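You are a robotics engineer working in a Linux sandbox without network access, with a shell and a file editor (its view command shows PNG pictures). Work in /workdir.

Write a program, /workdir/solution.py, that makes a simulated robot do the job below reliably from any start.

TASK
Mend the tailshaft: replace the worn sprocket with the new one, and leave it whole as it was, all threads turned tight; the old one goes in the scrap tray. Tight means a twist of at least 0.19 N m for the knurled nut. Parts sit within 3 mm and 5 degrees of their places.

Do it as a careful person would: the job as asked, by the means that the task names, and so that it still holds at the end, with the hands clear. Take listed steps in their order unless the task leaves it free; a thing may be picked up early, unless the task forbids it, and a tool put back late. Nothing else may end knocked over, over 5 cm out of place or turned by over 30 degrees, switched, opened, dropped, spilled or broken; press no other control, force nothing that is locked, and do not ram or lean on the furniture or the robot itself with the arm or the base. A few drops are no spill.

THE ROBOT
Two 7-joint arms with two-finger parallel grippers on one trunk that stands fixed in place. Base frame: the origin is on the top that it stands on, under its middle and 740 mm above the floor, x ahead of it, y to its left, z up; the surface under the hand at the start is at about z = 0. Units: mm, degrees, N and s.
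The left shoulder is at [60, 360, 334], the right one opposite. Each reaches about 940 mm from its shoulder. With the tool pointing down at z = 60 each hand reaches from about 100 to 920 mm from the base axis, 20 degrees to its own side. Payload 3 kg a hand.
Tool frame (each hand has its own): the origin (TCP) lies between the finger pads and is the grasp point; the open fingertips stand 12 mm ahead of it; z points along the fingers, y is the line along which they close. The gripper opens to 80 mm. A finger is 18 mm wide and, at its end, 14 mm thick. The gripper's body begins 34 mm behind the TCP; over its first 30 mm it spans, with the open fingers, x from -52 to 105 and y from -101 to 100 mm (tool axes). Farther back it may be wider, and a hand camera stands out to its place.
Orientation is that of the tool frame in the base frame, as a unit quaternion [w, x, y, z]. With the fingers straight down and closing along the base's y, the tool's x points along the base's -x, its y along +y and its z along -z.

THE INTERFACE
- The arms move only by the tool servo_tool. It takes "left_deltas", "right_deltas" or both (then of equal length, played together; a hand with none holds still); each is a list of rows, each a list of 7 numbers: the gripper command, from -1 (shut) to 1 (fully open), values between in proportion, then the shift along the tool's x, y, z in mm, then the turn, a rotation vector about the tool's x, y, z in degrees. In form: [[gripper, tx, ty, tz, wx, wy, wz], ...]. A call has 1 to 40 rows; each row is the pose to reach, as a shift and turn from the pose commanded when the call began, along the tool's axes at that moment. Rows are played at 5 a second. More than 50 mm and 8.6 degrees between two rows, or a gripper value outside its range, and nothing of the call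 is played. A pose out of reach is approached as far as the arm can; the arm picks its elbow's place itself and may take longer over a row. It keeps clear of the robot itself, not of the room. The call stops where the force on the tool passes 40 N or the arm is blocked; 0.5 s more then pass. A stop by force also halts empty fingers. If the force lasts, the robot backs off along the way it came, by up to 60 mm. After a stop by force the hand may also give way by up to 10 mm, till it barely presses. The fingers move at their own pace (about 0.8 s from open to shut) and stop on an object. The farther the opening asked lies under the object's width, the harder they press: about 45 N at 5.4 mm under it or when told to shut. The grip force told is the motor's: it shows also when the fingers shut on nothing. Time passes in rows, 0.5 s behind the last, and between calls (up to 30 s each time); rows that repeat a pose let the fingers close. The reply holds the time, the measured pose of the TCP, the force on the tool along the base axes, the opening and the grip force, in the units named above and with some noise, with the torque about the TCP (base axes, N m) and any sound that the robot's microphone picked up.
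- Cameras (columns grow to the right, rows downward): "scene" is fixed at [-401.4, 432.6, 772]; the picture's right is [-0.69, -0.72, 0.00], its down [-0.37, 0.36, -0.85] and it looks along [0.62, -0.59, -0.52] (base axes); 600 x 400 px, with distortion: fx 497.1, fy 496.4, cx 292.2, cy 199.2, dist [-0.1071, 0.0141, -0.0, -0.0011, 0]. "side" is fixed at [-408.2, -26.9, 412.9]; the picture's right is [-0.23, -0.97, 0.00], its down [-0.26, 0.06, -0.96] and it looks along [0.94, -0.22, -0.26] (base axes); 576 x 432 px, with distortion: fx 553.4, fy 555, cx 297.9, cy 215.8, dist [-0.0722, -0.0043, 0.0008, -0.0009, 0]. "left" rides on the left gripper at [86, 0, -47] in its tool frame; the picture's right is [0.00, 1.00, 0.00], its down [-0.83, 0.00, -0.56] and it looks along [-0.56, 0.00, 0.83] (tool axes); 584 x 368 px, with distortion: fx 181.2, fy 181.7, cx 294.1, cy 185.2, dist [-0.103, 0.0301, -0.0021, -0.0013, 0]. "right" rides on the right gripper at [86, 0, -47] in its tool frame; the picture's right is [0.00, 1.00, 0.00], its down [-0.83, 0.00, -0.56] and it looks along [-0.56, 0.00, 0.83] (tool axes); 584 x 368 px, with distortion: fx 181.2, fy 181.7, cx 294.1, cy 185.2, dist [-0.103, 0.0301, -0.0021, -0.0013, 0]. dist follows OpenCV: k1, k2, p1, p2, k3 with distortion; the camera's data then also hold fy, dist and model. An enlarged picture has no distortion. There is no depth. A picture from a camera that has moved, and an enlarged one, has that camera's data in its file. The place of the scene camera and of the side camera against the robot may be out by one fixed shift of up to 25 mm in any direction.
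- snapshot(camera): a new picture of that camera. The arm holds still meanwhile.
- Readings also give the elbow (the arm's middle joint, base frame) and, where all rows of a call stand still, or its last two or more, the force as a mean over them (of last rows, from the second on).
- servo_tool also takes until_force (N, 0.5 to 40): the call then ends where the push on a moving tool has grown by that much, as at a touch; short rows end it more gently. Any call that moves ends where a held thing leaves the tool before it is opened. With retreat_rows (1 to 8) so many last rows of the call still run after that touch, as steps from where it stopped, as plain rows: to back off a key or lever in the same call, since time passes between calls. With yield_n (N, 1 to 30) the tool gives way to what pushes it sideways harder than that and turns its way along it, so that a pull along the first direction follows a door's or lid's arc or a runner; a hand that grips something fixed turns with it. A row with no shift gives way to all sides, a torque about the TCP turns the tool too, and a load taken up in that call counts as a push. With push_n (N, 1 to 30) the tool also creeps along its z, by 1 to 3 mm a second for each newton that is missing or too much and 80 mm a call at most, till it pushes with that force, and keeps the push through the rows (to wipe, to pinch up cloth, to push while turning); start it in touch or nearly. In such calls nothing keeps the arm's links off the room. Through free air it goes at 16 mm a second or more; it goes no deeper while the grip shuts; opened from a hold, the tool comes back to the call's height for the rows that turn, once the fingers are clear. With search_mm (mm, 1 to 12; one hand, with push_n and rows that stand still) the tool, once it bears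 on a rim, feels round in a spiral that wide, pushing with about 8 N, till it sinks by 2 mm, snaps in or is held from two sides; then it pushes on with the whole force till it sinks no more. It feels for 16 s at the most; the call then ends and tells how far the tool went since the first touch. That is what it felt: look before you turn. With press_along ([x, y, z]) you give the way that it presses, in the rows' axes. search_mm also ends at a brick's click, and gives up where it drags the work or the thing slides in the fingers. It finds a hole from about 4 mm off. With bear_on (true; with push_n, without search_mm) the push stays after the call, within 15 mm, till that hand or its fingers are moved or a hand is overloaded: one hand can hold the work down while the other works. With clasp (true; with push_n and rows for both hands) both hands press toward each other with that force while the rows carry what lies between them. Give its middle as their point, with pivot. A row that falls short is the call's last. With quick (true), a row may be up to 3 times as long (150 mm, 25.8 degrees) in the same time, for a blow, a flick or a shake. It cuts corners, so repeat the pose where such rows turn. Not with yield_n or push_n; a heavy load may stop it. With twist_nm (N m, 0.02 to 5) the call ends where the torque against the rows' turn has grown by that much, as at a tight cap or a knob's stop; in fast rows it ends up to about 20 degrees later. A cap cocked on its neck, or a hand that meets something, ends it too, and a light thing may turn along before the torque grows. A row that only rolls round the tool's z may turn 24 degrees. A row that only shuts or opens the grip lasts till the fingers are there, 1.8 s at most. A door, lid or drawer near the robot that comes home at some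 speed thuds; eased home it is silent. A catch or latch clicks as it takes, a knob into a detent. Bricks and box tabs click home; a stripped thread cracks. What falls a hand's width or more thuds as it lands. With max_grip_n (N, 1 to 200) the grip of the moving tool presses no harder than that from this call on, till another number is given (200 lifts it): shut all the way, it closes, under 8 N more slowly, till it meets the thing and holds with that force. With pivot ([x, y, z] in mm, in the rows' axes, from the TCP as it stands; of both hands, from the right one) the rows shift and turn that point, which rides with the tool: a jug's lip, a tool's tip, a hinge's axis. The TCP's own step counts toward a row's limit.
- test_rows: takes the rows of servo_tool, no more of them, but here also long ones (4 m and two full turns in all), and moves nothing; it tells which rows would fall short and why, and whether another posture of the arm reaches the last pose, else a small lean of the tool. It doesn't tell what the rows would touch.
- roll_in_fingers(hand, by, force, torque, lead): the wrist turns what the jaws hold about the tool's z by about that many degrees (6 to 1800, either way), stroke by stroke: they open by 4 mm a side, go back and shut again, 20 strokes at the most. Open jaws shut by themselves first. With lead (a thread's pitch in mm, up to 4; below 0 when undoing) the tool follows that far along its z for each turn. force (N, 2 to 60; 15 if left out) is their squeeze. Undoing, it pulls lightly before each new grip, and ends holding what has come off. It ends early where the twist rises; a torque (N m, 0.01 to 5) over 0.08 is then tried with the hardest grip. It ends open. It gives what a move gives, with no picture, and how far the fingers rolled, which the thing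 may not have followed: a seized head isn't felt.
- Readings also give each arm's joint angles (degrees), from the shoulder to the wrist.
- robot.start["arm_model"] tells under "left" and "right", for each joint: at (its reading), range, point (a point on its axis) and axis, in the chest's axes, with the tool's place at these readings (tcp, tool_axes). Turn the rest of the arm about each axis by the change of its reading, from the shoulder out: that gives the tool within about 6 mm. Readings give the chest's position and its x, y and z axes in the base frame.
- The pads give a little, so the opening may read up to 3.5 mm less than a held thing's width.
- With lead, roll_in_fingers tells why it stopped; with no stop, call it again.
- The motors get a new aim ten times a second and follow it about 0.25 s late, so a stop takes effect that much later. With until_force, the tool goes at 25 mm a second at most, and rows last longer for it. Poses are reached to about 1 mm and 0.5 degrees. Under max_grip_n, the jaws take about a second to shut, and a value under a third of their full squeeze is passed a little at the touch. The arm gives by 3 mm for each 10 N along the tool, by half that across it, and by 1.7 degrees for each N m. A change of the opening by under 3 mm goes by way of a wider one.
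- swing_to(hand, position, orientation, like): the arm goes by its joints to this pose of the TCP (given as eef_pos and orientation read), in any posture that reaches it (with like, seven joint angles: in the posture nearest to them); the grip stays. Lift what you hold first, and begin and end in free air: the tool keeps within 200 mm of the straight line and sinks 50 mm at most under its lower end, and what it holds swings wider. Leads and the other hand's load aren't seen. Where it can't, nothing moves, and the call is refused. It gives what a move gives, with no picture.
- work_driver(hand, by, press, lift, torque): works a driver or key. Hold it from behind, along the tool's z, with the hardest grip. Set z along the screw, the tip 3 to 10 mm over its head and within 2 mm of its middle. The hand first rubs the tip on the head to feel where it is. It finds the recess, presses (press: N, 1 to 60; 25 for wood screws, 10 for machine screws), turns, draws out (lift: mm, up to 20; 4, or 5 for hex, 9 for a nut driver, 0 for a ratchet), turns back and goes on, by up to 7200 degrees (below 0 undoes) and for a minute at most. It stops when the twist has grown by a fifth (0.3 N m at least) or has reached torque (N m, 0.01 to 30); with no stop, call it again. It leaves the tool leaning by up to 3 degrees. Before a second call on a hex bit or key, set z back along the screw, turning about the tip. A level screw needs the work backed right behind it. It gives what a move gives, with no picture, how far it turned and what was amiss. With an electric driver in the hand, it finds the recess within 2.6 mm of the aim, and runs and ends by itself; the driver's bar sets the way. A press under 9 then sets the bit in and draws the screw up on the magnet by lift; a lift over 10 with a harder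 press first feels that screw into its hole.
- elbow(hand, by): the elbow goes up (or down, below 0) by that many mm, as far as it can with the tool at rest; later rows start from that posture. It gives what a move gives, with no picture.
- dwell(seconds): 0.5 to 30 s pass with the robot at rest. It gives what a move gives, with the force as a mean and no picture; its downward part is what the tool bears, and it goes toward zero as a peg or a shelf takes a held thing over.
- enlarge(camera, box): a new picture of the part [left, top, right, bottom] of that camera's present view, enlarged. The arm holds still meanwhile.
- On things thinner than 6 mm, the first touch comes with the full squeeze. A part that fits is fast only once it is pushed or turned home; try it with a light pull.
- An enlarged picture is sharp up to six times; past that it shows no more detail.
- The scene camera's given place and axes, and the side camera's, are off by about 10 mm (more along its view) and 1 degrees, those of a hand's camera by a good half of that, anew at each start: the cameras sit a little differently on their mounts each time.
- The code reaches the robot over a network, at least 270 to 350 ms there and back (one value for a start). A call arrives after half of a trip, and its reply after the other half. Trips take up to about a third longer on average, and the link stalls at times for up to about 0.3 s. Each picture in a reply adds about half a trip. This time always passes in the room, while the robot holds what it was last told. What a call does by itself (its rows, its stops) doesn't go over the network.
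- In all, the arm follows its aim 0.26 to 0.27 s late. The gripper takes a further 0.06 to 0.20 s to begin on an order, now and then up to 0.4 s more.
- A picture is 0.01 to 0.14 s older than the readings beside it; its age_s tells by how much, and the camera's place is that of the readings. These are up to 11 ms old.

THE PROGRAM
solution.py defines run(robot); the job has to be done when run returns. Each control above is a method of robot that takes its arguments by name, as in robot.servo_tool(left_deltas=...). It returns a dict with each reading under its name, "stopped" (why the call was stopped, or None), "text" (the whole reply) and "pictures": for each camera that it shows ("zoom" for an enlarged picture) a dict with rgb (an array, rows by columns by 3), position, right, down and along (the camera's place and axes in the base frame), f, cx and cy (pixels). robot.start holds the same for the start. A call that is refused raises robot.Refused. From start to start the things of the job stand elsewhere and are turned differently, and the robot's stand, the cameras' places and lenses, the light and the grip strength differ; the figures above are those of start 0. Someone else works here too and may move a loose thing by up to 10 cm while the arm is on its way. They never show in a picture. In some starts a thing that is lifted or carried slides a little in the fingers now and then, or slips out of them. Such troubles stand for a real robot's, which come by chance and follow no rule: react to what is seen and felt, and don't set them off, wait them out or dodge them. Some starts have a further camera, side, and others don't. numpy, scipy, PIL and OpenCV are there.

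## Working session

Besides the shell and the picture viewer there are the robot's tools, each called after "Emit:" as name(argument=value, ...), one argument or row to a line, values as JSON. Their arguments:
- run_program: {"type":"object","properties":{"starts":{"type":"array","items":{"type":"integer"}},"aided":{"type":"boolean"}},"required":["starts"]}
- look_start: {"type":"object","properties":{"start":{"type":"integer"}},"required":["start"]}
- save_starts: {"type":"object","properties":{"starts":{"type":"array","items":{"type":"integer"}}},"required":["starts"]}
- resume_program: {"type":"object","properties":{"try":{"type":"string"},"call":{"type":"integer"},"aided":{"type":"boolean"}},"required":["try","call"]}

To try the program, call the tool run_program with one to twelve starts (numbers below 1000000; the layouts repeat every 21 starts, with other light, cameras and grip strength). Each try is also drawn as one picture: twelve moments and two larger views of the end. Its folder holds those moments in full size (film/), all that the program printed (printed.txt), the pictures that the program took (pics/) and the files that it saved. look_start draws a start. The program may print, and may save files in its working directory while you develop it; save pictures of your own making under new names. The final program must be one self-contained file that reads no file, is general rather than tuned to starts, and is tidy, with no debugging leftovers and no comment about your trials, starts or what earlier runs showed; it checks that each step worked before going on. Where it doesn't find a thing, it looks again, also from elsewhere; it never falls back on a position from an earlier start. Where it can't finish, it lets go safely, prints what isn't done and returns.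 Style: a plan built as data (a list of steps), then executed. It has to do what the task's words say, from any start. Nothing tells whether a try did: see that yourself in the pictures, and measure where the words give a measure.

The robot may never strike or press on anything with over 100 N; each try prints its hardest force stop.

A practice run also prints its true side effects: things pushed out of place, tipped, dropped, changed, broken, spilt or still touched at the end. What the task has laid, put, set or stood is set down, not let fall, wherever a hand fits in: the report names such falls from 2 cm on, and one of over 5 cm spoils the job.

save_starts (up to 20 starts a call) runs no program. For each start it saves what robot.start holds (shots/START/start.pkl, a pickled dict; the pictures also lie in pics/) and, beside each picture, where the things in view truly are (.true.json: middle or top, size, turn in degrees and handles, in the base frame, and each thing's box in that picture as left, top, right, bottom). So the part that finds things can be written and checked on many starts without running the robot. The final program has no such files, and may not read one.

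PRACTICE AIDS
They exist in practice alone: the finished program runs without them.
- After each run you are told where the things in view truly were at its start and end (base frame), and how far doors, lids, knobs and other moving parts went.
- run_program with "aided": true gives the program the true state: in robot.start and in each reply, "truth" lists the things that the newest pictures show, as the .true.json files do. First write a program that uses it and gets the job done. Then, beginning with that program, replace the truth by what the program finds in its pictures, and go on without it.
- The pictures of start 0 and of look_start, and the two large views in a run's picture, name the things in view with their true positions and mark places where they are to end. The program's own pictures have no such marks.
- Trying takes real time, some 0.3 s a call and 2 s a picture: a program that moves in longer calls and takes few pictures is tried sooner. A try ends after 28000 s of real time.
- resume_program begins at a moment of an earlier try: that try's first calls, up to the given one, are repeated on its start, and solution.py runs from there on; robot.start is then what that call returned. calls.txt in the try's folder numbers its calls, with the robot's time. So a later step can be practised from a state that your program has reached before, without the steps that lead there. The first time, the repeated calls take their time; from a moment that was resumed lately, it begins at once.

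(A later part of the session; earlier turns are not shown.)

```bash
cd /workdir; cat src/10_head.py src/15_parts.py src/20_arm.py src/30_room.py
```

```text
"""Mend the tailshaft: strip the shaft, scrap the worn sprocket, fit the new one, rebuild and tighten.

Units are mm, degrees, N and s. A tool pose is (x, y, z, azimuth, tilt): the hand's camera lies
toward the azimuth, and the fingers lean that way by the tilt. Leaning by 45 degrees lets the
tall shaft pass between the gripper's body and its camera.
"""
from collections import namedtuple
from contextlib import suppress
from functools import cache, cached_property
from itertools import islice

import cv2
import numpy as np
from scipy import ndimage, optimize, spatial
from scipy.spatial.transform import Rotation

UP = np.array([0.0, 0.0, 1.0])
HANDS = ("left", "right")


class Trouble(Exception):
    """A step did not work; the message says what was seen or felt."""


class Refusal(Trouble):
    """The robot would not carry out a call."""


class Lost(Trouble):
    """A thing is nowhere to be seen."""


def wrap(angle, period=360.0):
    return (np.asarray(angle) + period / 2) % period - period / 2


def heading(angle):
    a = np.radians(angle)
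    return np.stack([np.cos(a), np.sin(a)], -1)


def bearing_of(vector):
    vector = np.asarray(vector)
    return np.degrees(np.arctan2(vector[..., 1], vector[..., 0]))


def circle(radius, z, count=24):
    return np.column_stack([radius * heading(np.arange(count) * 360 / count), np.full(count, z)])


def to_local(xy, place):
    """Plane points in the frame of place = (x, y, yaw)."""
    c, s = heading(place[2])
    dx, dy = xy[..., 0] - place[0], xy[..., 1] - place[1]
    return c * dx + s * dy, c * dy - s * dx


def from_local(points, place):
    """Points (..., 3) of a thing that stands at place = (x, y, yaw), in the base frame."""
    place = np.asarray(place, float)
    a = np.radians(place[..., 2:3])
    x, y, z = np.moveaxis(np.asarray(points, float), -1, 0)
    px = place[..., 0:1] + np.cos(a) * x - np.sin(a) * y
    py = place[..., 1:2] + np.sin(a) * x + np.cos(a) * y
    return np.stack([px, py, z + 0 * px], -1)


def placed(points, place):
    """The same for place = (x, y, z, yaw)."""
    return from_local(points, place[..., [0, 1, 3]]) + place[..., None, 2:3] * UP


def other(hand):
    return "left" if hand == "right" else "right"


# ---------------------------------------------------------------- the parts

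# bore: its radius, or half its side where it is square. seat: height of the part's underside on the shaft.
Part = namedtuple("Part", "radius height bore square seat tint")
NUT, COLLAR, BEARING, SLEEVE = "knurled nut", "thrust collar", "shaft bearing", "spacer sleeve"
DISC, WORN, NEW = "guide disc", "worn sprocket", "new sprocket"
SPROCKETS = (WORN, NEW)
TRAY, SHAFT, BENCH, LEAFLET = "scrap tray", "tailshaft", "bench", "leaflet"
PARTS = {
    NUT: Part(17.6, 15.3, 6.7, False, 114.5, "steel"),
    COLLAR: Part(13.0, 8.0, 7.7, False, 106.0, "brass"),
    BEARING: Part(17.5, 12.0, 8.1, False, 94.0, "red"),
    SLEEVE: Part(14.0, 16.0, 7.7, False, 78.0, "steel"),
    DISC: Part(28.0, 12.0, 9.3, True, 66.0, "green"),
    WORN: Part(35.0, 28.0, 9.3, True, 38.0, "rust"),
    NEW: Part(35.0, 28.0, 9.3, True, 38.0, "steel"),
}
# The colours of the parts' faces: how much bluer than red they are, and how green, as logarithms.
TINTS = {"steel": (-0.04, 0.025), "brass": (-1.05, 0.29), "red": (-1.1, -0.17), "green": (0.02, 0.18),
         "rust": (-0.66, 0.1)}
# How a loose part may lie; only the nut's two faces differ.
UPRIGHT, UPSIDE_DOWN, ON_EDGE, LEANING = "upright", "upside down", "on edge", "leaning"
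# The shaft is square up to its shoulder, round up to its step, and threaded above that.
PLATE_TOP, SHOULDER, STEP, SHAFT_TOP, THREAD_START, PITCH = 10.0, 75.5, 112.0, 130.0, 124.7, 1.75
PLATE_HALF = (50.0, 38.0)  # of the shaft's foot
HUB_RADIUS, TEETH_TOP, TOOTH_ANGLE = 20.7, 20.0, 30.0
BOSS_RADIUS, BOSS_HEIGHT = 11.0, 5.0  # under the nut
TRAY_HALF, TRAY_RIM, TRAY_FLOOR = (75.0, 60.0), 30.0, 4.0
LEAFLET_HALF, LEAFLET_SECTION = 210.0, np.array([[-96.5, 0], [38, 265], [96.5, 0]])  # a tent of card

# tips: how far the fingers' lowest corner stays over the part's underside.
# period: the jaws meet the part alike after a turn of so many degrees.
# landing: the same hold with the hand leaning the other way, to tip the part over as it is set down.
Grasp = namedtuple("Grasp", "tilt tips width period fits_shaft landing", defaults=[None])
LOWEST_TIPS = 1.6


def snag_of(name):
    """The height of a part's underside where it may catch on its way down the shaft."""
    return THREAD_START if name == NUT else SHOULDER if PARTS[name].square else STEP


def finger_drop(tilt):
    """How far the fingers' lowest corner is under the TCP."""
    return heading(abs(tilt)) @ [12, 9]


def tipping_grasp(half_length, half_height, width, period, tilt, landing_tilt):
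    grasp = Grasp(tilt, max(LOWEST_TIPS, half_height - finger_drop(tilt)), width, period, False)
    (ahead, _, up), (c, s) = grip_offset(grasp), heading(tilt - landing_tilt)
    tips = (ahead + half_length) * s - up * c - finger_drop(landing_tilt)
    return grasp._replace(landing=grasp._replace(tilt=landing_tilt, tips=max(LOWEST_TIPS, tips)))


def grasps_of(name, lie=UPRIGHT):
    """The ways to hold a part, the best first. One that cannot be tipped over where it lies is moved as it is."""
    part = PARTS[name]
    width = 2 * part.radius
    if lie == LEANING:
        return [grasp._replace(fits_shaft=False) for grasp in grasps_of(name)]
    if lie == UPSIDE_DOWN:
        return [tipping_grasp(part.radius, part.height / 2, width, 5, 47, -30)] + grasps_of(name, LEANING)
    if lie == ON_EDGE:
        return [tipping_grasp(part.height / 2, part.radius, width, period, tilt, landing) for period, tilt, landing in
                ((360, 30, -22), (360, 45, -22), (180, 30, -22), (180, 45, -22), (180, 15, -30), (180, 0, -30))]
    if name in SPROCKETS:
        by_hub = [Grasp(tilt, TEETH_TOP + 1.2, 2 * HUB_RADIUS, 3, False) for tilt in (0, 20, 35, 45, 55, -15, -28)]
        return [Grasp(45, 6.5, width, TOOTH_ANGLE, True)] + by_hub
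    fitting = {NUT: [0], SLEEVE: [45], DISC: [45]}.get(name, [0, 45])
    tilts = fitting + [tilt for tilt in (0, 45, 25, -22) if tilt not in fitting]
    return [Grasp(tilt, LOWEST_TIPS, width, 5, tilt in fitting) for tilt in tilts]


def opening_for(grasp):
    return min(80.0, grasp.width + 16)


def grip_offset(grasp):
    """The middle of the part's underside from the TCP: toward the azimuth, to its left, up."""
    c, s = heading(abs(grasp.tilt))
    return np.array([max(0.0, 12.5 * s - 9 * c), 0.0, -grasp.tips - finger_drop(grasp.tilt)])


def holding_poses(place, azimuths, tilt, offset):
    """The tool poses (n, 5) that have a part so held at place = (x, y, z, yaw)."""
    azimuths = np.atleast_1d(azimuths).astype(float)
    turns = np.stack([0 * azimuths, 0 * azimuths, azimuths], -1)
    position = place[:3] - from_local(offset[None], turns)[:, 0]
    return np.column_stack([position, azimuths, np.full_like(azimuths, tilt)])


def part_balls(name, tilt, offset):
    """Balls over a held part, in the tool frame."""
    part = PARTS[name]
    size = min(part.height / 2 + 2, part.radius)
    ring = (part.radius - size + 2) * heading(np.arange(0, 360, 45))
    centres = np.column_stack([ring, np.full(8, part.height / 2)]) + offset
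    return np.column_stack([centres @ tool_axes([0, 0, 0, 0, tilt]), np.full(8, size)])


# ---------------------------------------------------------------- the arms

BASE = {"left": np.array([60.0, 360.0, 1.0]), "right": np.array([60.0, -360.0, 1.0])}
SIGN = {"left": np.array([-1.0, 1, -1, 1, -1, 1, -1]), "right": np.ones(7)}
Q_MIN = np.array([-164.0, -99, -164, 6, -164, -33, -209])
Q_MAX = np.array([164.0, 99, 164, 174, 164, 179, 119])
# With all joints at zero an arm stands straight up; its joints turn about z and y in turn.
JOINT_POINT = np.array([[0, 0, 333], [0, 0, 333], [0, 0, 333], [82.5, 0, 649],
                        [0, 0, 1033], [0, 0, 1033], [-88, 0, 1033]])
JOINT_AXIS = np.array([[0.0, j % 2, 1 - j % 2] for j in range(7)])
TCP_AT_ZERO = np.array([-88.0, 0.0, 1240.0])
# Balls that cover the right arm in that posture: link, x, y, z, radius. The left arm is its mirror image.
# The last five are the hand, roughly.
ARM_BALLS = np.array([
    [0, 0, 0, 170, 62], [0, 0, -20, 245, 60], [0, 0, -72, 333, 58], [0, 0, -25, 333, 58],
    [1, 0, 72, 333, 58], [1, 0, 25, 333, 58], [1, 0, 20, 425, 60], [1, 0, 0, 500, 58],
    [2, 10, 0, 565, 58], [2, 82, 58, 649, 55], [2, 55, 30, 620, 55],
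    [3, 82, -58, 649, 55], [3, 40, -25, 690, 55], [3, 0, 0, 745, 56],
    [4, 0, 0, 805, 56], [4, 0, 45, 855, 45], [4, 0, 78, 905, 33], [4, 0, 90, 960, 33],
    [4, 0, 82, 1033, 49], [4, 0, 35, 1033, 49],
    [5, 0, 0, 1033, 50], [5, -45, 0, 1025, 48], [5, -88, 0, 995, 48], [5, -88, 0, 1045, 48],
    [6, -88, 0, 1100, 46], [6, -88, 65, 1118, 26], [6, -88, -65, 1118, 26],
    [6, -88, 0, 1180, 42], [6, -88, 66, 1180, 40], [6, -88, -66, 1180, 40], [6, -88, 0, 1230, 35],
    [6, 4, 0, 1185, 22]], float)
BALL_LINK = ARM_BALLS[:, 0].astype(int)
ARM_RADII = ARM_BALLS[:, 4]
INNER, OUTER, FREE_LINKS = slice(0, 9), slice(18, None), slice(8, -5)
# Balls over the gripper's body, its block and its camera, in the tool frame: x, y, z, radius.
HAND_BALLS = np.array(
    [[x, y, -42, 9] for x in (-12, 12) for y in np.linspace(-93, 93, 9)]
    + [[0, y, -75, 25] for y in np.linspace(-78, 78, 5)]
    + [[-46, y, z, 9] for y in (-10, 10) for z in (-40, -66)]
    + [[92, 0, -55, 21], [65, 0, -76, 9], [42, 0, -88, 9]], float)
CAMERA_AT = np.array([86.0, 0, -47])


def finger_balls(width):
    return np.array([[0, s * (width / 2 + y), z, r] for s in (-1, 1)
                     for y, z, r in ((6, 3, 9), (10, -12, 9), (18, -27, 10))], float)


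def tool_axes(pose):
    """Rotation matrices (..., 3, 3) of poses (..., 5)."""
    pose = np.asarray(pose, float)
    a, t = np.radians(pose[..., 3]), np.radians(pose[..., 4])
    ca, sa, ct, st = np.cos(a), np.sin(a), np.cos(t), np.sin(t)
    rows = [[ct * ca, sa, st * ca], [ct * sa, -ca, st * sa], [st, 0 * st, -ct]]
    return np.stack([np.stack(r, -1) for r in rows], -2)


def pose_from(position, axes):
    azimuth = np.degrees(np.arctan2(axes[0, 1], -axes[1, 1]))
    return np.array([*position, azimuth, np.degrees(np.arctan2(axes[2, 0], -axes[2, 2]))])


def turned(frame, joint, angle):
    """frame (..., 3, 3) turned by angle (radians) about that joint's own axis."""
    i, j = (2, 0) if joint % 2 else (0, 1)
    c, s = np.cos(angle)[..., None], np.sin(angle)[..., None]
    out = frame.copy()
    out[..., i] = c * frame[..., i] + s * frame[..., j]
    out[..., j] = c * frame[..., j] - s * frame[..., i]
    return out


def link_frames(hand, q):
    """Axes (..., 7, 3, 3) and joint points (..., 7, 3) of the links for joint angles (..., 7)."""
    q = np.radians(np.asarray(q) * SIGN[hand])
    frame = np.broadcast_to(np.eye(3), q.shape[:-1] + (3, 3))
    point, last, frames, points = BASE[hand], np.zeros(3), [], []
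    for j in range(7):
        point = point + frame @ (JOINT_POINT[j] - last)
        frame, last = turned(frame, j, q[..., j]), JOINT_POINT[j]
        frames.append(frame)
        points.append(point)
    return np.stack(frames, -3), np.stack(points, -2)


def tool_place(frames, points):
    axes = frames[..., 6, :, :]
    return points[..., 6, :] + axes @ (TCP_AT_ZERO - JOINT_POINT[6]), axes


def arm_centres(hand, q):
    frames, points = link_frames(hand, q)
    offsets = (ARM_BALLS[:, 1:4] - JOINT_POINT[BALL_LINK]) * [1, SIGN[hand][0], 1]
    return points[..., BALL_LINK, :] + np.einsum("...kab,kb->...ka", frames[..., BALL_LINK, :, :], offsets)


def tool_centres(position, axes, balls):
    return position[..., None, :] + balls[:, :3] @ np.swapaxes(axes, -1, -2)


def follow(hand, q, positions, goals):
    """Joint angles (n, m, 7) along tool places (n, m), by least joint motion as the robot does it.

    NaN from where a path cannot be followed.
    """
    path, lost = [], np.zeros(len(q), bool)
    for k in range(positions.shape[1]):
        for _ in range(3):
            frames, points = link_frames(hand, q)
            position, axes = tool_place(frames, points)
            twist = 0.5 * np.cross(axes, goals[:, k], axis=1).sum(2)
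            error = np.concatenate([(positions[:, k] - position) / 1000, twist], 1)
            spin = np.einsum("njab,jb->nja", frames, JOINT_AXIS) * SIGN[hand][:, None]
            columns = np.concatenate([np.cross(spin, position[:, None] - points) / 1000, spin], 2)
            gram = np.swapaxes(columns, 1, 2) @ columns + 2e-5 * np.eye(6)
            step = np.degrees(columns @ np.linalg.solve(gram, error[..., None]))[..., 0]
            q = q + step * np.minimum(1, 15 / (np.abs(step).max(1, keepdims=True) + 1e-9))
        lost |= np.abs(step).max(1) > 1
        path.append(np.where(lost[:, None], np.nan, q))
    return np.stack(path, 1)


def joint_room(q):
    """Degrees left to the nearest joint limit; NaN counts as none."""
    return np.nan_to_num(np.minimum(q - Q_MIN, Q_MAX - q).min(-1), nan=-99.0)


def postures(hand, poses):
    """All postures (n, m, 7) that reach poses (n, 5), over the last joint's range; NaN where none."""
    upper, fore = np.hypot(82.5, 316), np.hypot(82.5, 384)
    q7 = np.radians(np.arange(Q_MIN[6] + 6, Q_MAX[6] - 5, 3.0)) * SIGN[hand][6] + np.zeros((len(poses), 1))
    frame6 = turned(np.broadcast_to(tool_axes(poses)[:, None], q7.shape + (3, 3)), 6, -q7)
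    reach = poses[:, None, :3] - frame6 @ (TCP_AT_ZERO - JOINT_POINT[5]) - BASE[hand] - JOINT_POINT[0]
    span = np.linalg.norm(reach, axis=-1)
    u, found = reach / span[..., None], []
    with np.errstate(invalid="ignore", divide="ignore"):
        q4 = (np.arctan2(82.5, 316) + np.arctan2(82.5, 384)
              + np.arccos((span ** 2 - upper ** 2 - fore ** 2) / (2 * upper * fore)))
        lean = q4 - np.arctan2(82.5 - 82.5 * np.cos(q4) + 384 * np.sin(q4),
                               316 + 82.5 * np.sin(q4) + 384 * np.cos(q4))
        along = (u * frame6[..., 1]).sum(-1)
        across = frame6[..., 1] - along[..., None] * u
        size = np.linalg.norm(across, axis=-1)
        across, c = across / size[..., None], -along / (np.tan(lean) * size)
        for swivel in (1, -1):
            e = c[..., None] * across + swivel * np.sqrt(1 - c * c)[..., None] * np.cross(u, across)
            forearm, hinge = np.cos(lean)[..., None] * u + np.sin(lean)[..., None] * e, np.cross(u, e)
            frame4 = np.stack([np.cross(hinge, forearm), hinge, forearm], -1)
            frame3, m = turned(frame4, 3, -q4), np.swapaxes(frame4, -1, -2) @ frame6
            q5, q6 = np.arctan2(-m[..., 0, 1], m[..., 1, 1]), np.arctan2(-m[..., 2, 0], m[..., 2, 2])
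            for s in (1, -1):
                found.append(np.stack([np.arctan2(s * frame3[..., 1, 2], s * frame3[..., 0, 2]),
                                       s * np.arccos(np.clip(frame3[..., 2, 2], -1, 1)),
                                       np.arctan2(s * frame3[..., 2, 1], -s * frame3[..., 2, 0]),
                                       q4, q5, q6, q7], -1))
    return np.degrees(np.concatenate(found, 1)) * SIGN[hand]


# ---------------------------------------------------------------- the room

CELL = 5.0
GRID = np.stack(np.meshgrid(np.arange(-700, 1100, CELL), np.arange(-1100, 1100, CELL), indexing="ij"), -1)
LEAFLET_MARGIN = 9.0
TALL = 280.0  # taken as the height of whatever hides a large piece of the bench
# Upright solids: x, y, yaw, half length, half width, rounding, top.
ARM_FEET = np.array([[18, 360, 0, 64, 45, 50, 40], [18, -360, 0, 64, 45, 50, 40],
                     [22, 360, 0, 38, 14, 68, 145], [22, -360, 0, 38, 14, 68, 145]], float)
TRUNK = np.vstack([[0, 0, 0, 0, 0, 51, 44], [0, 0, 0, 27, 27, 8, 110], ARM_FEET])
MAST_PLATE, MAST_PLATE_HEIGHTS = np.array([[-19.0, 0, 0, 90, 21, 5, 110]]), (86.0, 110.0)  # it overhangs
POLE_FOOT, POLE_AXIS, POLE_RADIUS = np.array([27.0, 0, 0]), np.array([-0.196, 0, 0.9806]), 24.0
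MAST_BALLS = np.array([[*(POLE_FOOT + POLE_AXIS * s), 32] for s in range(110, 900, 25)] + [[0, 0, 25, 58]]
                      + [[x, 0, 100, 35] for x in range(-110, 61, 28)])


def cells_at(z):
    return np.dstack([GRID, np.full(GRID.shape[:2], z)])


def on_grid(field, points):
    cells = (points[..., :2] - GRID[0, 0]) / CELL
    flat = ndimage.map_coordinates(field, cells.reshape(-1, 2).T, order=1, mode="nearest")
    return flat.reshape(points.shape[:-1])


def distance_from(mask):
    """Signed distance (mm) of each cell from the cells of a mask."""
    outer, inner = (cv2.distanceTransform(m.astype(np.uint8), cv2.DIST_L2, 5) for m in (~mask, mask))
    return CELL * np.clip(np.where(mask, 0.5 - inner, outer - 0.5), -400, 400)


def hull_of(points):
    """The mask of the cells within the convex hull of the points."""
    mask = np.zeros(GRID.shape[:2], np.uint8)
    if len(points):
        cells = np.round((points - GRID[0, 0]) / CELL).astype(np.int32)[:, ::-1]
        cv2.fillConvexPoly(mask, cv2.convexHull(cells), 1)
    return mask > 0


def beyond(first, second):
    """Signed distance from a corner, given the signed distances from its two sides."""
    return np.hypot(np.maximum(first, 0), np.maximum(second, 0)) + np.minimum(np.maximum(first, second), 0)


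def beside_solids(points, solids):
    """Level distances (..., m) of points from upright solids."""
    c, s = heading(solids[:, 2]).T
    dx, dy = points[..., 0:1] - solids[:, 0], points[..., 1:2] - solids[:, 1]
    along, across = np.abs(c * dx + s * dy) - solids[:, 3], np.abs(c * dy - s * dx) - solids[:, 4]
    return beyond(along, across) - solids[:, 5]


def from_solids(points, solids):
    return beyond(beside_solids(points, solids), points[..., 2:3] - solids[:, 6]).min(-1)


def from_pole(points):
    offset = points - POLE_FOOT
    return np.linalg.norm(offset - (offset @ POLE_AXIS)[..., None] * POLE_AXIS, axis=-1) - POLE_RADIUS


def from_mast_plate(points):
    low, high = MAST_PLATE_HEIGHTS
    return beyond(beside_solids(points, MAST_PLATE)[..., 0], np.maximum(low - points[..., 2], points[..., 2] - high))


def from_leaflet(points, place):
    """Distance from the leaflet, a tent of card that stands at place = (x, y, yaw)."""
    x, y = to_local(points, place)
    slopes = []
    for foot, ridge in zip(LEAFLET_SECTION, LEAFLET_SECTION[1:]):
        dy, dz = (ridge - foot) / np.linalg.norm(ridge - foot)
        slopes.append(dy * (points[..., 2] - foot[1]) - dz * (y - foot[0]))
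    return beyond(np.abs(x) - LEAFLET_HALF, np.maximum.reduce(slopes + [points[..., 2] - LEAFLET_SECTION[1, 1]]))


def between_balls(centres, radii, others, other_radii):
    """The least gap (...) between two sets of balls."""
    square = ((centres ** 2).sum(-1)[..., None] + (others ** 2).sum(-1)[..., None, :]
              - 2 * centres @ np.swapaxes(others, -1, -2))
    return (np.sqrt(np.maximum(square, 0)) - radii[:, None] - other_radii).min((-1, -2))


class Room:
    """What is known of the surroundings. Gaps are in mm beyond the margins that must be kept."""

    def __init__(self, joints):
        self.places = {}  # name -> (x, y, z of the underside, yaw)
        self.lies = dict.fromkeys(PARTS, UPRIGHT)
        self.lost = set()  # things that may not be at those places
        self.unfelt = {}  # part that the jaws lost and have not held since -> heights on the shaft where it is not
        self.taken = []  # spots on the bench where something was felt
        self.leaflet, self.leaflet_margin = None, LEAFLET_MARGIN
        self.seen_low = np.zeros(GRID.shape[:2], bool)
        ring = heading(np.arange(0, 360, 30))
        self.indoors = [BASE[hand][:2] + 250 * ring for hand in HANDS]
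        for hand in HANDS:
            centres = arm_centres(hand, joints[hand])
            self.indoors.append((centres[:, None, :2] + ARM_RADII[:, None, None] * ring).reshape(-1, 2))
        self.under_robot = beside_solids(GRID, np.vstack([TRUNK, MAST_PLATE])).min(-1)
        self.add_view(self.seen_low)

    def add_view(self, low):
        """Take in the cells that a picture shows to hold nothing tall."""
        self.seen_low = self.seen_low | low
        hidden = ~self.seen_low & (self.under_robot > 30)
        if self.leaflet is not None:
            x, y = to_local(GRID, self.leaflet)
            hidden &= (np.abs(x) > LEAFLET_HALF + 30) | (y < LEAFLET_SECTION[0, 0] - 30) | (y > LEAFLET_SECTION[1, 0])
        core = distance_from(hidden) < -55
        self.from_tall = distance_from(hidden & (distance_from(core) < 85))
        patches, _ = ndimage.label(distance_from(self.seen_low) < -10)
        bench = GRID[(patches > 0) & (np.bincount(patches.ravel())[patches] > (120 / CELL) ** 2)]
        self.off_bench = distance_from(hull_of(bench))
        self.from_walls = distance_from(~hull_of(np.vstack(self.indoors + [bench])))

    def vacant(self, name):
        """The cells of the bench that no other known thing takes up."""
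        free = beside_solids(GRID, self.solids([name])).min(-1) > 5
        if self.leaflet is not None:
            free &= from_leaflet(cells_at(0), self.leaflet) > -LEAFLET_MARGIN
        return free & (self.off_bench < 0)

    def loose_parts(self):
        return [name for name in PARTS if name in self.places and not self.on_shaft(name)]

    def top_of(self, name):
        return self.places[name][2] + (2 * PARTS[name].radius if self.lies[name] == ON_EDGE else PARTS[name].height)

    def floor_at(self, name, place):
        """The height of what a part would rest on at a place: the bench, the tray, the shaft's foot or another part."""
        floors = [self.top_of(each) for each in self.loose_parts() if each != name and each not in self.lost
                  and np.hypot(*(place - self.places[each])[:2]) < 0.7 * PARTS[each].radius]
        on_plate = (np.abs(to_local(place, self.places[SHAFT][[0, 1, 3]])) < PLATE_HALF).all()
        return max(floors + [TRAY_FLOOR * self.in_tray(place), PLATE_TOP * on_plate])

    def perches(self, name):
        """Places near a part's last one where a wide picture would not tell it from what is under it."""
        spots = [*placed(circle(48, 0, 8), self.places[SHAFT])]
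        spots += [self.places[each] for each in self.loose_parts() if each != name]
        return [np.array([*spot[:2], 0, 0]) for spot in spots if np.hypot(*(spot[:2] - self.places[name][:2])) < 130]

    def way_out(self, name):
        """The short, straight shift that gets a part farthest into the open."""
        shifts = np.multiply.outer(np.arange(0, 51, 5.0), circle(1, 0))
        spots = self.places[name][:3] + shifts
        gap = beside_solids(spots, self.solids([name])).min(-1)
        if self.leaflet is not None:
            gap = np.minimum(gap, from_leaflet(spots, self.leaflet))
        unhindered = np.minimum.accumulate(gap) > min(gap[0, 0], PARTS[name].radius) - 2
        room = np.minimum.reduce([gap, on_grid(self.under_robot, spots) - 70, on_grid(self.from_tall, spots) - 70,
                                  -on_grid(self.off_bench, spots)])
        return shifts[unhindered][np.argmax(room[unhindered])]

    def set_shaft(self, middle, yaw):
        """Note where the shaft stands, whole and with the worn sprocket on it."""
        self.places[SHAFT] = np.array([*middle, 0, yaw])
        self.places.update({name: np.array([*middle, PARTS[name].seat, yaw]) for name in PARTS if name != NEW})

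    def solids_of(self, name):
        x, y, _, yaw = self.places[name]
        if name == SHAFT:
            return [[x, y, 0, 0, 0, 9, SHAFT_TOP], [x, y, 0, 0, 0, 30, 38],
                    [x, y, yaw, *PLATE_HALF, 0, 12], [x, y, yaw, 76, 14, 0, 14]]
        if name == TRAY:
            a, b = TRAY_HALF
            sides = from_local([[a - 4, 0, 0], [4 - a, 0, 0], [0, b - 4, 0], [0, 4 - b, 0]], (x, y, yaw))
            return [[*side[:2], yaw, *half, 4, TRAY_RIM]
                    for side, half in zip(sides, [(0, b - 4)] * 2 + [(a - 4, 0)] * 2)]
        return [[x, y, 0, 0, 0, PARTS[name].radius, self.top_of(name)]]

    def solids(self, skip=()):
        return np.vstack([TRUNK] + [self.solids_of(name) for name in self.places if name not in skip])

    def at_shaft(self, place):
        return SHAFT in self.places and bool(np.hypot(*(place - self.places[SHAFT])[:2]) < 8)

    def on_shaft(self, name):
        return name in self.places and self.at_shaft(self.places[name])

    def in_tray(self, place):
        return bool((np.abs(to_local(place, self.places[TRAY][[0, 1, 3]])) < TRAY_HALF).all())

    def stack(self):
        """The shaft and the parts on it."""
        return [name for name in self.places if self.on_shaft(name)]

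    def balls_without(self, name):
        """Balls over the shaft and over all parts but one."""
        stem = [[*self.places[SHAFT][:2], z, 12] for z in np.arange(SHAFT_TOP, 30, -10)]
        return stem + [[*self.places[each][:3] + PARTS[each].height / 2 * UP, PARTS[each].radius + 3]
                       for each in PARTS if each != name and each in self.places]

    def ball_gap(self, centres, radii, solids):
        tall = beyond(on_grid(self.from_tall, centres), centres[..., 2] - TALL) - 8
        nearest = np.minimum.reduce([tall, on_grid(self.from_walls, centres), from_pole(centres) - 4,
                                     from_mast_plate(centres) - 3, from_solids(centres, solids) - 3,
                                     from_solids(centres, ARM_FEET) - 26])
        if self.leaflet is not None:
            nearest = np.minimum(nearest, from_leaflet(centres, self.leaflet) - self.leaflet_margin)
        return (nearest - radii).min(-1)

    def tool_gap(self, position, axes, balls, skip=()):
        return self.ball_gap(tool_centres(position, axes, balls), balls[:, 3], self.solids(skip))

    def arm_gap(self, hand, q, other_joints):
        """The gap round an arm's links: to the room, to the other arm and to itself."""
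        centres = arm_centres(hand, q)
        links, radii = centres[..., FREE_LINKS, :], ARM_RADII[FREE_LINKS] + 12
        solids = self.solids()
        others = arm_centres(other(hand), other_joints)
        return np.minimum.reduce([
            self.ball_gap(links, radii, solids[solids[:, 6] > 45]),
            (links[..., 2] - radii).min(-1) - 35,
            (from_pole(centres) - ARM_RADII).min(-1) - 25,
            between_balls(centres, ARM_RADII, others, ARM_RADII) - 30,
            between_balls(centres[..., OUTER, :], ARM_RADII[OUTER],
                          centres[..., INNER, :], ARM_RADII[INNER]) - 25])

    def whole_gap(self, hand, q, balls, other_joints):
        position, axes = tool_place(*link_frames(hand, q))
        over_bench = (tool_centres(position, axes, balls)[..., 2] - balls[:, 3]).min(-1) - 12
        return np.minimum.reduce([self.arm_gap(hand, q, other_joints), over_bench,
                                  self.tool_gap(position, axes, balls)])

    def free_spots(self, name, hand):
        """Places on the bare bench and in a hand's reach for a part, each with a cost, the handiest first.

        A part should still be within reach if it is moved a little, so places near the robot's body cost much.
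        """
        radius, spots = PARTS[name].radius, GRID[::4, ::4].reshape(-1, 2)
        spots = spots[np.abs(np.hypot(*(spots - BASE[hand][:2]).T) - 480) < 290]
        solids = np.vstack([self.solids([name]), MAST_PLATE, [*self.places[TRAY][[0, 1, 3]], *TRAY_HALF, 0, TRAY_RIM]]
                           + [[*spot, 0, 0, 0, 50, TRAY_RIM] for spot in self.taken])
        beside = beside_solids(spots, solids) - radius
        high = np.minimum(beside[:, solids[:, 6] > 45].min(1), on_grid(self.from_tall, spots) - radius)
        bare = np.minimum(beside.min(1), on_grid(distance_from(~self.seen_low), spots) - radius + 15)
        cost = (np.hypot(*(spots - self.places[SHAFT][:2]).T) + 2 * np.maximum(0, 130 - high)
                + 3 * np.maximum(0, 50 - bare) + 6 * np.maximum(0, 160 - on_grid(self.under_robot, spots))
                + 3 * np.maximum(0, on_grid(self.off_bench, spots) + 150))
        if name != NEW and NEW in self.places and not self.on_shaft(NEW):
            cost += np.maximum(0, 150 - np.hypot(*(spots - self.places[NEW][:2]).T))
        chosen = []
        for i in np.argsort(cost):
            if bare[i] > 25 and all(np.hypot(*(spots[i] - spots[j])) > 55 for j in chosen):
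                chosen.append(i)
                yield np.array([*spots[i], 0.0, 0.0]), 0.12 * (cost[i] - cost[chosen[0]])
```

```bash
cd /workdir; cat src/40_plan.py src/50_motion.py
```

```text
# ---------------------------------------------------------------- choosing postures and ways

# A working pose, and the posture from which the hand comes straight down to it by rise.
Stance = namedtuple("Stance", "cost hand pose rise joints")


def raised(pose, by):
    return np.asarray(pose, float) + np.multiply.outer(by, [0, 0, 1, 0, 0])


def tool_balls(width):
    return np.vstack([HAND_BALLS, finger_balls(width)])


def arched_way(start, end, height, ramp, bow, count):
    """So many evenly spaced poses after start, up to end, and the number of slow rows that they are worth.

    The way rises by height over its higher end, ramps over a share of its length, and bows to the left.
    """
    share = np.linspace(0, 1, 200)
    poses, top = start + np.outer(share, end - start), max(start[2], end[2]) + height
    poses[:, :2] += np.outer(bow * np.sin(np.pi * share), heading(bearing_of(end - start) + 90))
    poses[:, 2] = np.minimum(np.interp(share, [0, ramp], [start[2], top]),
                             np.interp(share, [1 - ramp, 1], [top, end[2]]))
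    rows = np.cumsum(np.linalg.norm(np.diff(poses, axis=0, prepend=[start]) / [22, 22, 22, 7, 7], axis=1))
    return np.column_stack([np.interp(np.linspace(0, rows[-1], count + 1)[1:], rows, c) for c in poses.T]), rows[-1]


def keeps_clear(gap, growth):
    """Whether the gaps (..., n) along a way are ample; away from a tight end they must widen, at growth a way."""
    widening = np.multiply.outer(growth, np.linspace(0, 1, gap.shape[-1]))
    needed = np.minimum(gap[..., :1] + widening, gap[..., -1:] + widening[..., ::-1])
    return (gap >= np.minimum(12, needed) - 3).all(-1)


def awkwardness(q, gap):
    """A cost for postures that are near a limit or near an obstacle; infinite where they won't do."""
    room = joint_room(q)
    cost = np.maximum(0, 22 - room) + 0.8 * np.maximum(0, 30 - gap)
    return np.where((room > 3) & (gap > 0), cost, np.inf)


class Planner:
    def __init__(self, room, arms):
        self.room, self.arms = room, arms
        self.rest = {}  # the posture in which each arm is out of the other's way
        self.shunned = {hand: np.zeros((0, 3)) for hand in HANDS}
        self.refused = []  # stances that the robot could not take
        self.random = np.random.default_rng(0)

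    def other_joints(self, hand):
        return self.rest.get(other(hand), self.arms.joints(other(hand)))

    def posture_cost(self, hand, q):
        cost, sound = np.full(q.shape[:-1], np.inf), joint_room(q) > 3
        if sound.any():
            gap = self.room.arm_gap(hand, q[sound], self.other_joints(hand))
            cost[sound] = awkwardness(q[sound], gap)
        return cost

    def refusal_cost(self, hand, poses):
        cost = np.zeros(len(poses))
        for stance in self.refused:
            here = np.linalg.norm(poses[:, :3] - stance.pose[:3], axis=1) < 30
            turn = np.abs(wrap(poses[:, 3] - stance.pose[3])) + np.abs(poses[:, 4] - stance.pose[4])
            cost += here * (stance.hand == hand) * np.where(turn < 8, 1e6, np.maximum(0, 45 - turn))
        return np.where(cost < 1e6, cost, np.inf)

    def stances(self, hand, poses, rise, balls, skip=()):
        """A stance for each of the poses that has one, the best first."""
        line = raised(poses[:, None], np.linspace(0, rise, 2 + int(rise // 30)))
        gap = self.room.tool_gap(line[..., :3], tool_axes(line), balls, skip).min(1)
        crowding = np.where(gap > 0, 0.8 * np.maximum(0, 20 - gap), np.inf) + self.refusal_cost(hand, poses)
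        open_ways = np.nonzero(np.isfinite(crowding))[0]
        if not len(open_ways):
            return []
        open_ways = open_ways[::-(-len(open_ways) // 24)]
        line, crowding = line[open_ways], crowding[open_ways]
        q = postures(hand, line[:, 0])
        effort = (0.12 * np.abs(q - self.arms.joints(hand)).max(-1)
                  + 0.05 * np.abs(q[..., 2]) + 0.03 * np.abs(q[..., 4]))
        first = np.nan_to_num(self.posture_cost(hand, q) + effort, nan=np.inf, posinf=np.inf)
        order = np.argsort(first, axis=1)[:, [0, 4, 12]]
        i, k = np.nonzero(np.isfinite(np.take_along_axis(first, order, 1)))
        if not len(i):
            return []
        j = order[i, k]
        path = follow(hand, q[i, j], line[i, :, :3], tool_axes(line[i]))
        cost = self.posture_cost(hand, path).max(1) + effort[i, j] + crowding[i]
        best = {}
        for n in np.argsort(cost)[:np.isfinite(cost).sum()]:
            best.setdefault(i[n], Stance(cost[n], hand, line[i[n], 0], rise, path[n, -1]))
        return list(best.values())

    def roll(self, hand, position, rise):
        """The widest sweep of the upright hand about a point: a stance at its middle, and half its angle."""
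        poses = np.array([[*position, azimuth, 0] for azimuth in range(0, 360, 15)], float)
        balls, stack, turns = tool_balls(50), self.room.stack(), np.arange(0, 85, 6.0)
        found = self.stances(hand, poses, rise, balls, stack)
        if not found:
            return None, 0
        poses, q = np.array([s.pose for s in found]), np.array([s.joints for s in found])
        line = raised(poses[:, None], np.linspace(rise, 0, 3))
        q, worst = follow(hand, q, line[..., :3], tool_axes(line))[:, -1], 0
        for way in (1, -1):
            arc = poses[:, None] + np.multiply.outer(way * turns, [0, 0, 0, 1, 0])
            path = follow(hand, np.nan_to_num(q), arc[..., :3], tool_axes(arc))
            gap = self.room.tool_gap(arc[..., :3], tool_axes(arc), balls, stack)
            cost = np.where(gap > 2, self.posture_cost(hand, path), np.inf)
            worst = np.maximum(worst, np.maximum.accumulate(cost, 1))
        total = worst + 2500 / (turns + 0.1) + 0.3 * np.array([s.cost for s in found])[:, None]
        i, k = np.unravel_index(np.argmin(total), total.shape)
        return (found[i]._replace(cost=total[i, k]), turns[k]) if np.isfinite(total[i, k]) else (None, 0)

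    def choose_rest(self, hand, points):
        """A posture that keeps this arm far from these points, and from those named before."""
        shunned = self.shunned[hand] = np.vstack([self.shunned[hand], points])
        low, high = [-160, -25, -20, 25, -20, 20, -120], [160, 25, 20, 150, 20, 120, 60]
        q = self.random.uniform(low, high, (1500, 7))
        gap = self.room.whole_gap(hand, q, tool_balls(80), self.arms.joints(other(hand)))
        centres = arm_centres(hand, q)[:, 7:]
        apart = between_balls(centres, ARM_RADII[7:], shunned, np.zeros(len(shunned)))
        effort = 0.25 * np.abs(q - self.arms.joints(hand)).max(-1)
        self.rest[hand] = q[np.argmax(np.minimum(apart, 330) + 4 * np.minimum(gap, 30) - effort)]

    def level_way(self, stance, balls):
        """Rows by which a held part goes level and low to over a stance, near its posture; none if there is no way."""
        hand, q = stance.hand, self.arms.joints(stance.hand)
        start, end = self.arms.aimed(hand), raised(stance.pose, stance.rise)
        turn = wrap(end[3] - start[3])
        ends = [np.array([*end[:3], start[3] + each, end[4]]) for each in (turn, turn - 360 * np.sign(turn))]
        for height in (0, 50, 110):
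            shapes = [(start, end, height, ramp, bow) for bow in (0, 50, -50, 110, -110)
                      for ramp in (0.6, 0.3, 0.03) for end in ends]
            poses, rows = map(np.array, zip(*(arched_way(*shape, 50) for shape in shapes)))
            path = follow(hand, np.tile(q, (len(shapes), 1)), poses[..., :3], tool_axes(poses))
            good = (joint_room(path).min(1) > 2) & (np.abs(path[:, -1] - stance.joints)[:, 3:].max(1) < 45)
            for i in np.nonzero(good)[0]:
                gap = self.room.whole_gap(hand, np.vstack([q, path[i]]), balls, self.arms.joints(other(hand)))
                if keeps_clear(gap, 3 * rows[i]):
                    return arched_way(*shapes[i], 1 + int(rows[i]))[0]
        return []

    def swings_clear(self, hand, starts, ends, balls, count):
        """Which straight joint paths (n, 7) keep their distance, and the robot's rules for a swing."""
        share = np.linspace(0, 1, count)
        q = starts[:, None] + share[:, None] * (ends - starts)[:, None]
        gap = self.room.whole_gap(hand, q, balls, self.arms.joints(other(hand)))
        tool = tool_place(*link_frames(hand, q))[0]
        chord = tool[:, :1] + share[:, None] * (tool[:, -1:] - tool[:, :1])
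        growth = np.minimum(0.15 * np.abs(ends - starts).max(1), np.linalg.norm(tool[:, -1] - tool[:, 0], axis=1))
        return (keeps_clear(gap, growth) & (np.linalg.norm(tool - chord, axis=-1).max(1) < 170)
                & (tool[..., 2].min(1) > tool[:, [0, -1], 2].min(1) - 35))

    def straightened(self, hand, path, balls):
        """The few postures of a path by which it can be gone after its first; empty if it is not clear."""
        if len(path) == 1:
            return []
        for k in range(len(path) - 1, 0, -1):
            count = 4 + int(np.abs(path[k] - path[0]).max() / 1.5)
            if self.swings_clear(hand, path[0][None], path[k][None], balls, count)[0]:
                rest = self.straightened(hand, path[k:], balls)
                return [path[k]] + rest if rest or k == len(path) - 1 else []
        return []

    def branches(self, hand, tree, targets, reach, balls):
        """New paths that lead on from those of a tree, toward the targets."""
        tips = np.array([path[-1] for path in tree])
        distances = spatial.distance.cdist(targets, tips)
        nearest, distance = distances.argmin(1), distances.min(1)
        ends = tips[nearest] + (targets - tips[nearest]) * (reach / np.maximum(distance, reach))[:, None]
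        good = (distance > 3) & (self.room.whole_gap(hand, ends, balls, self.arms.joints(other(hand))) > 8)
        if good.any():
            good[good] = self.swings_clear(hand, tips[nearest[good]], ends[good], balls, 8)
        return [tree[i] + [end] for i, end in zip(nearest[good], ends[good])]

    def routes(self, hand, goal, balls):
        """Lists of postures that lead to the goal by straight joint paths: trees grow from both ends till they meet."""
        ends = np.array([self.arms.joints(hand), goal])
        yield from filter(None, [self.straightened(hand, list(ends), balls)])
        position, axes = tool_place(*link_frames(hand, ends))
        heights = np.multiply.outer(np.arange(40, 401, 40), UP)
        lifted = follow(hand, ends, position[:, None] + heights, np.repeat(axes[:, None], len(heights), 1))
        anchors = np.vstack([ends, lifted.reshape(-1, 7)])
        anchors, trees = anchors[joint_room(anchors) > 0], [[[end]] for end in ends]
        for spread, reach, thrift in [(12, 999, 1), (35, 999, 1)] + [(25, 40, 0.2), (80, 60, 0.2)] * 20:
            pairs = anchors[self.random.integers(len(anchors), size=(2, 120))]
            share = self.random.uniform(size=(120, 1))
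            mixed = share * pairs[0] + (1 - share) * pairs[1] + self.random.normal(0, spread, (120, 7))
            targets, old = np.vstack([anchors, np.clip(mixed, Q_MIN + 8, Q_MAX - 8)]), [len(tree) for tree in trees]
            for tree in trees:
                tree += self.branches(hand, tree, targets, reach, balls)
            out, home = (np.array([path[-1] for path in tree]) for tree in trees)
            between = spatial.distance.cdist(out, home)
            cost = between + 60 * (between > 0) + thrift * np.add.outer(
                np.linalg.norm(out - ends[0], axis=1), np.linalg.norm(home - goal, axis=1))
            cost[:old[0], :old[1]] = np.inf
            for some in np.split(np.argsort(cost, axis=None)[:240 if thrift == 1 else 80], [40]):
                i, j = np.unravel_index(some, cost.shape)
                clear = self.swings_clear(hand, out[i], home[j], balls, 8) if len(some) else []
                paths = [trees[0][a] + trees[1][b][::-1] for a, b in zip(i[clear], j[clear])][:6]
                yield from filter(None, (self.straightened(hand, path, balls) for path in paths))


# ---------------------------------------------------------------- talking to the robot

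class Arms:
    """Sends moves, and keeps the newest readings and the pose that each hand was last told."""

    def __init__(self, robot):
        self.robot, self.reply = robot, robot.start
        self.aim = {hand: self.place(hand) for hand in HANDS}
        self.opening = {hand: 80.0 for hand in HANDS}

    def call(self, method, **arguments):
        try:
            reply = getattr(self.robot, method)(**arguments)
        except self.robot.Refused as refusal:
            raise Refusal(f"{method} was refused ({refusal})") from None
        if "left_eef_pos" in reply:
            self.reply = reply
        return reply

    def joints(self, hand):
        return np.array(self.reply[f"{hand}_joint angles"], float)

    def width(self, hand):
        return self.reply[f"{hand}_gripper_width"]

    def place(self, hand):
        w, x, y, z = self.reply[f"{hand}_orientation"]
        return np.array(self.reply[f"{hand}_eef_pos"], float), Rotation.from_quat([x, y, z, w]).as_matrix()

    def pose(self, hand):
        return pose_from(*self.place(hand))

    def aimed(self, hand):
        return pose_from(*self.aim[hand])

    def rows(self, hand, positions, axes, openings=None):
        start, frame = self.aim[hand]
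        openings = np.full(len(positions), self.opening[hand] if openings is None else openings)
        turns = Rotation.from_matrix(frame.T @ axes).as_rotvec(degrees=True)
        rows = np.column_stack([np.clip(openings / 40 - 1, -1, 1), (positions - start) @ frame, turns])
        return {f"{hand}_deltas": rows.round(4).tolist()}

    def send(self, hand, positions, axes, openings=None, **options):
        """Go through the tool places; gives the reason if the hand did not get to the last one."""
        reply = self.call("servo_tool", **self.rows(hand, positions, axes, openings), **options)
        stop = reply["stopped"] or ("out of reach" if "out of reach" in reply["text"] else None)
        upright = max(np.ptp(positions[:, :2], axis=0).max(), 60 * np.ptp(axes, axis=0).max()) < 0.5
        self.aim[hand] = positions[-1], axes[-1]
        if openings is not None:
            self.opening[hand] = openings[-1]
        if stop and "on the row's line" in stop and upright:
            self.aim[hand] = np.append(positions[-1, :2], self.pose(hand)[2]), axes[-1]
        elif stop or "push_n" in options or "yield_n" in options:
            self.aim[hand] = self.place(hand)
        return stop

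    def play(self, hand, poses, openings=None, **options):
        return self.send(hand, poses[:, :3], tool_axes(poses), openings, **options)

    def stay(self, hand, count, **options):
        return self.send(hand, *(np.array([each] * count) for each in self.aim[hand]), **options)

    def upright_line(self, hand, z, step, gentle=0.0):
        """Tool places straight up or down to a height, in short steps over the last gentle mm."""
        position, axes = self.aim[hand]
        way = z - position[2]
        left = np.concatenate([np.arange(abs(way) - step, gentle, -step), np.arange(min(gentle, abs(way)), 0, -2), [0]])
        return position + np.outer(way - np.sign(way) * left, UP), np.array([axes] * len(left))

    def can_sink(self, hand, z):
        return "fall short" not in self.call("test_rows", **self.rows(hand, *self.upright_line(hand, z, 40)))["text"]

    def set_jaws(self, hand, opening):
        self.opening[hand] = float(min(opening, 80.0))
        self.stay(hand, 1)

    def twist(self, hand, angle, torque):
        """Turn the nut on by an angle, or till it is tight; gives the reason for a stop."""
        reply = self.call("roll_in_fingers", hand=hand, by=float(angle), force=25, lead=PITCH, torque=torque)
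        self.aim[hand], self.opening[hand] = self.place(hand), self.width(hand)
        return reply["stopped"]

    def swing(self, hand, joints, pose=None):
        """Go by the joints to a posture, in shorter legs if need be; pose is where exactly its tool is meant to be."""
        position, axes = tool_place(*link_frames(hand, joints)) if pose is None else (pose[:3], tool_axes(pose))
        x, y, z, w = Rotation.from_matrix(axes).as_quat().tolist()
        try:
            self.call("swing_to", hand=hand, position=position.tolist(), orientation=[w, x, y, z], like=joints.tolist())
        except Refusal:
            if np.abs(joints - self.joints(hand)).max() < 8:
                raise
            return self.swing(hand, (self.joints(hand) + joints) / 2) and self.swing(hand, joints, pose)
        arrived = not self.reply["stopped"] and np.linalg.norm(self.place(hand)[0] - position) < 5
        self.aim[hand] = (position, axes) if arrived else self.place(hand)
        found, meant = arm_centres(hand, np.array([self.joints(hand), joints]))[:, FREE_LINKS]
        return arrived and np.linalg.norm(found - meant, axis=1).max() < 40
```

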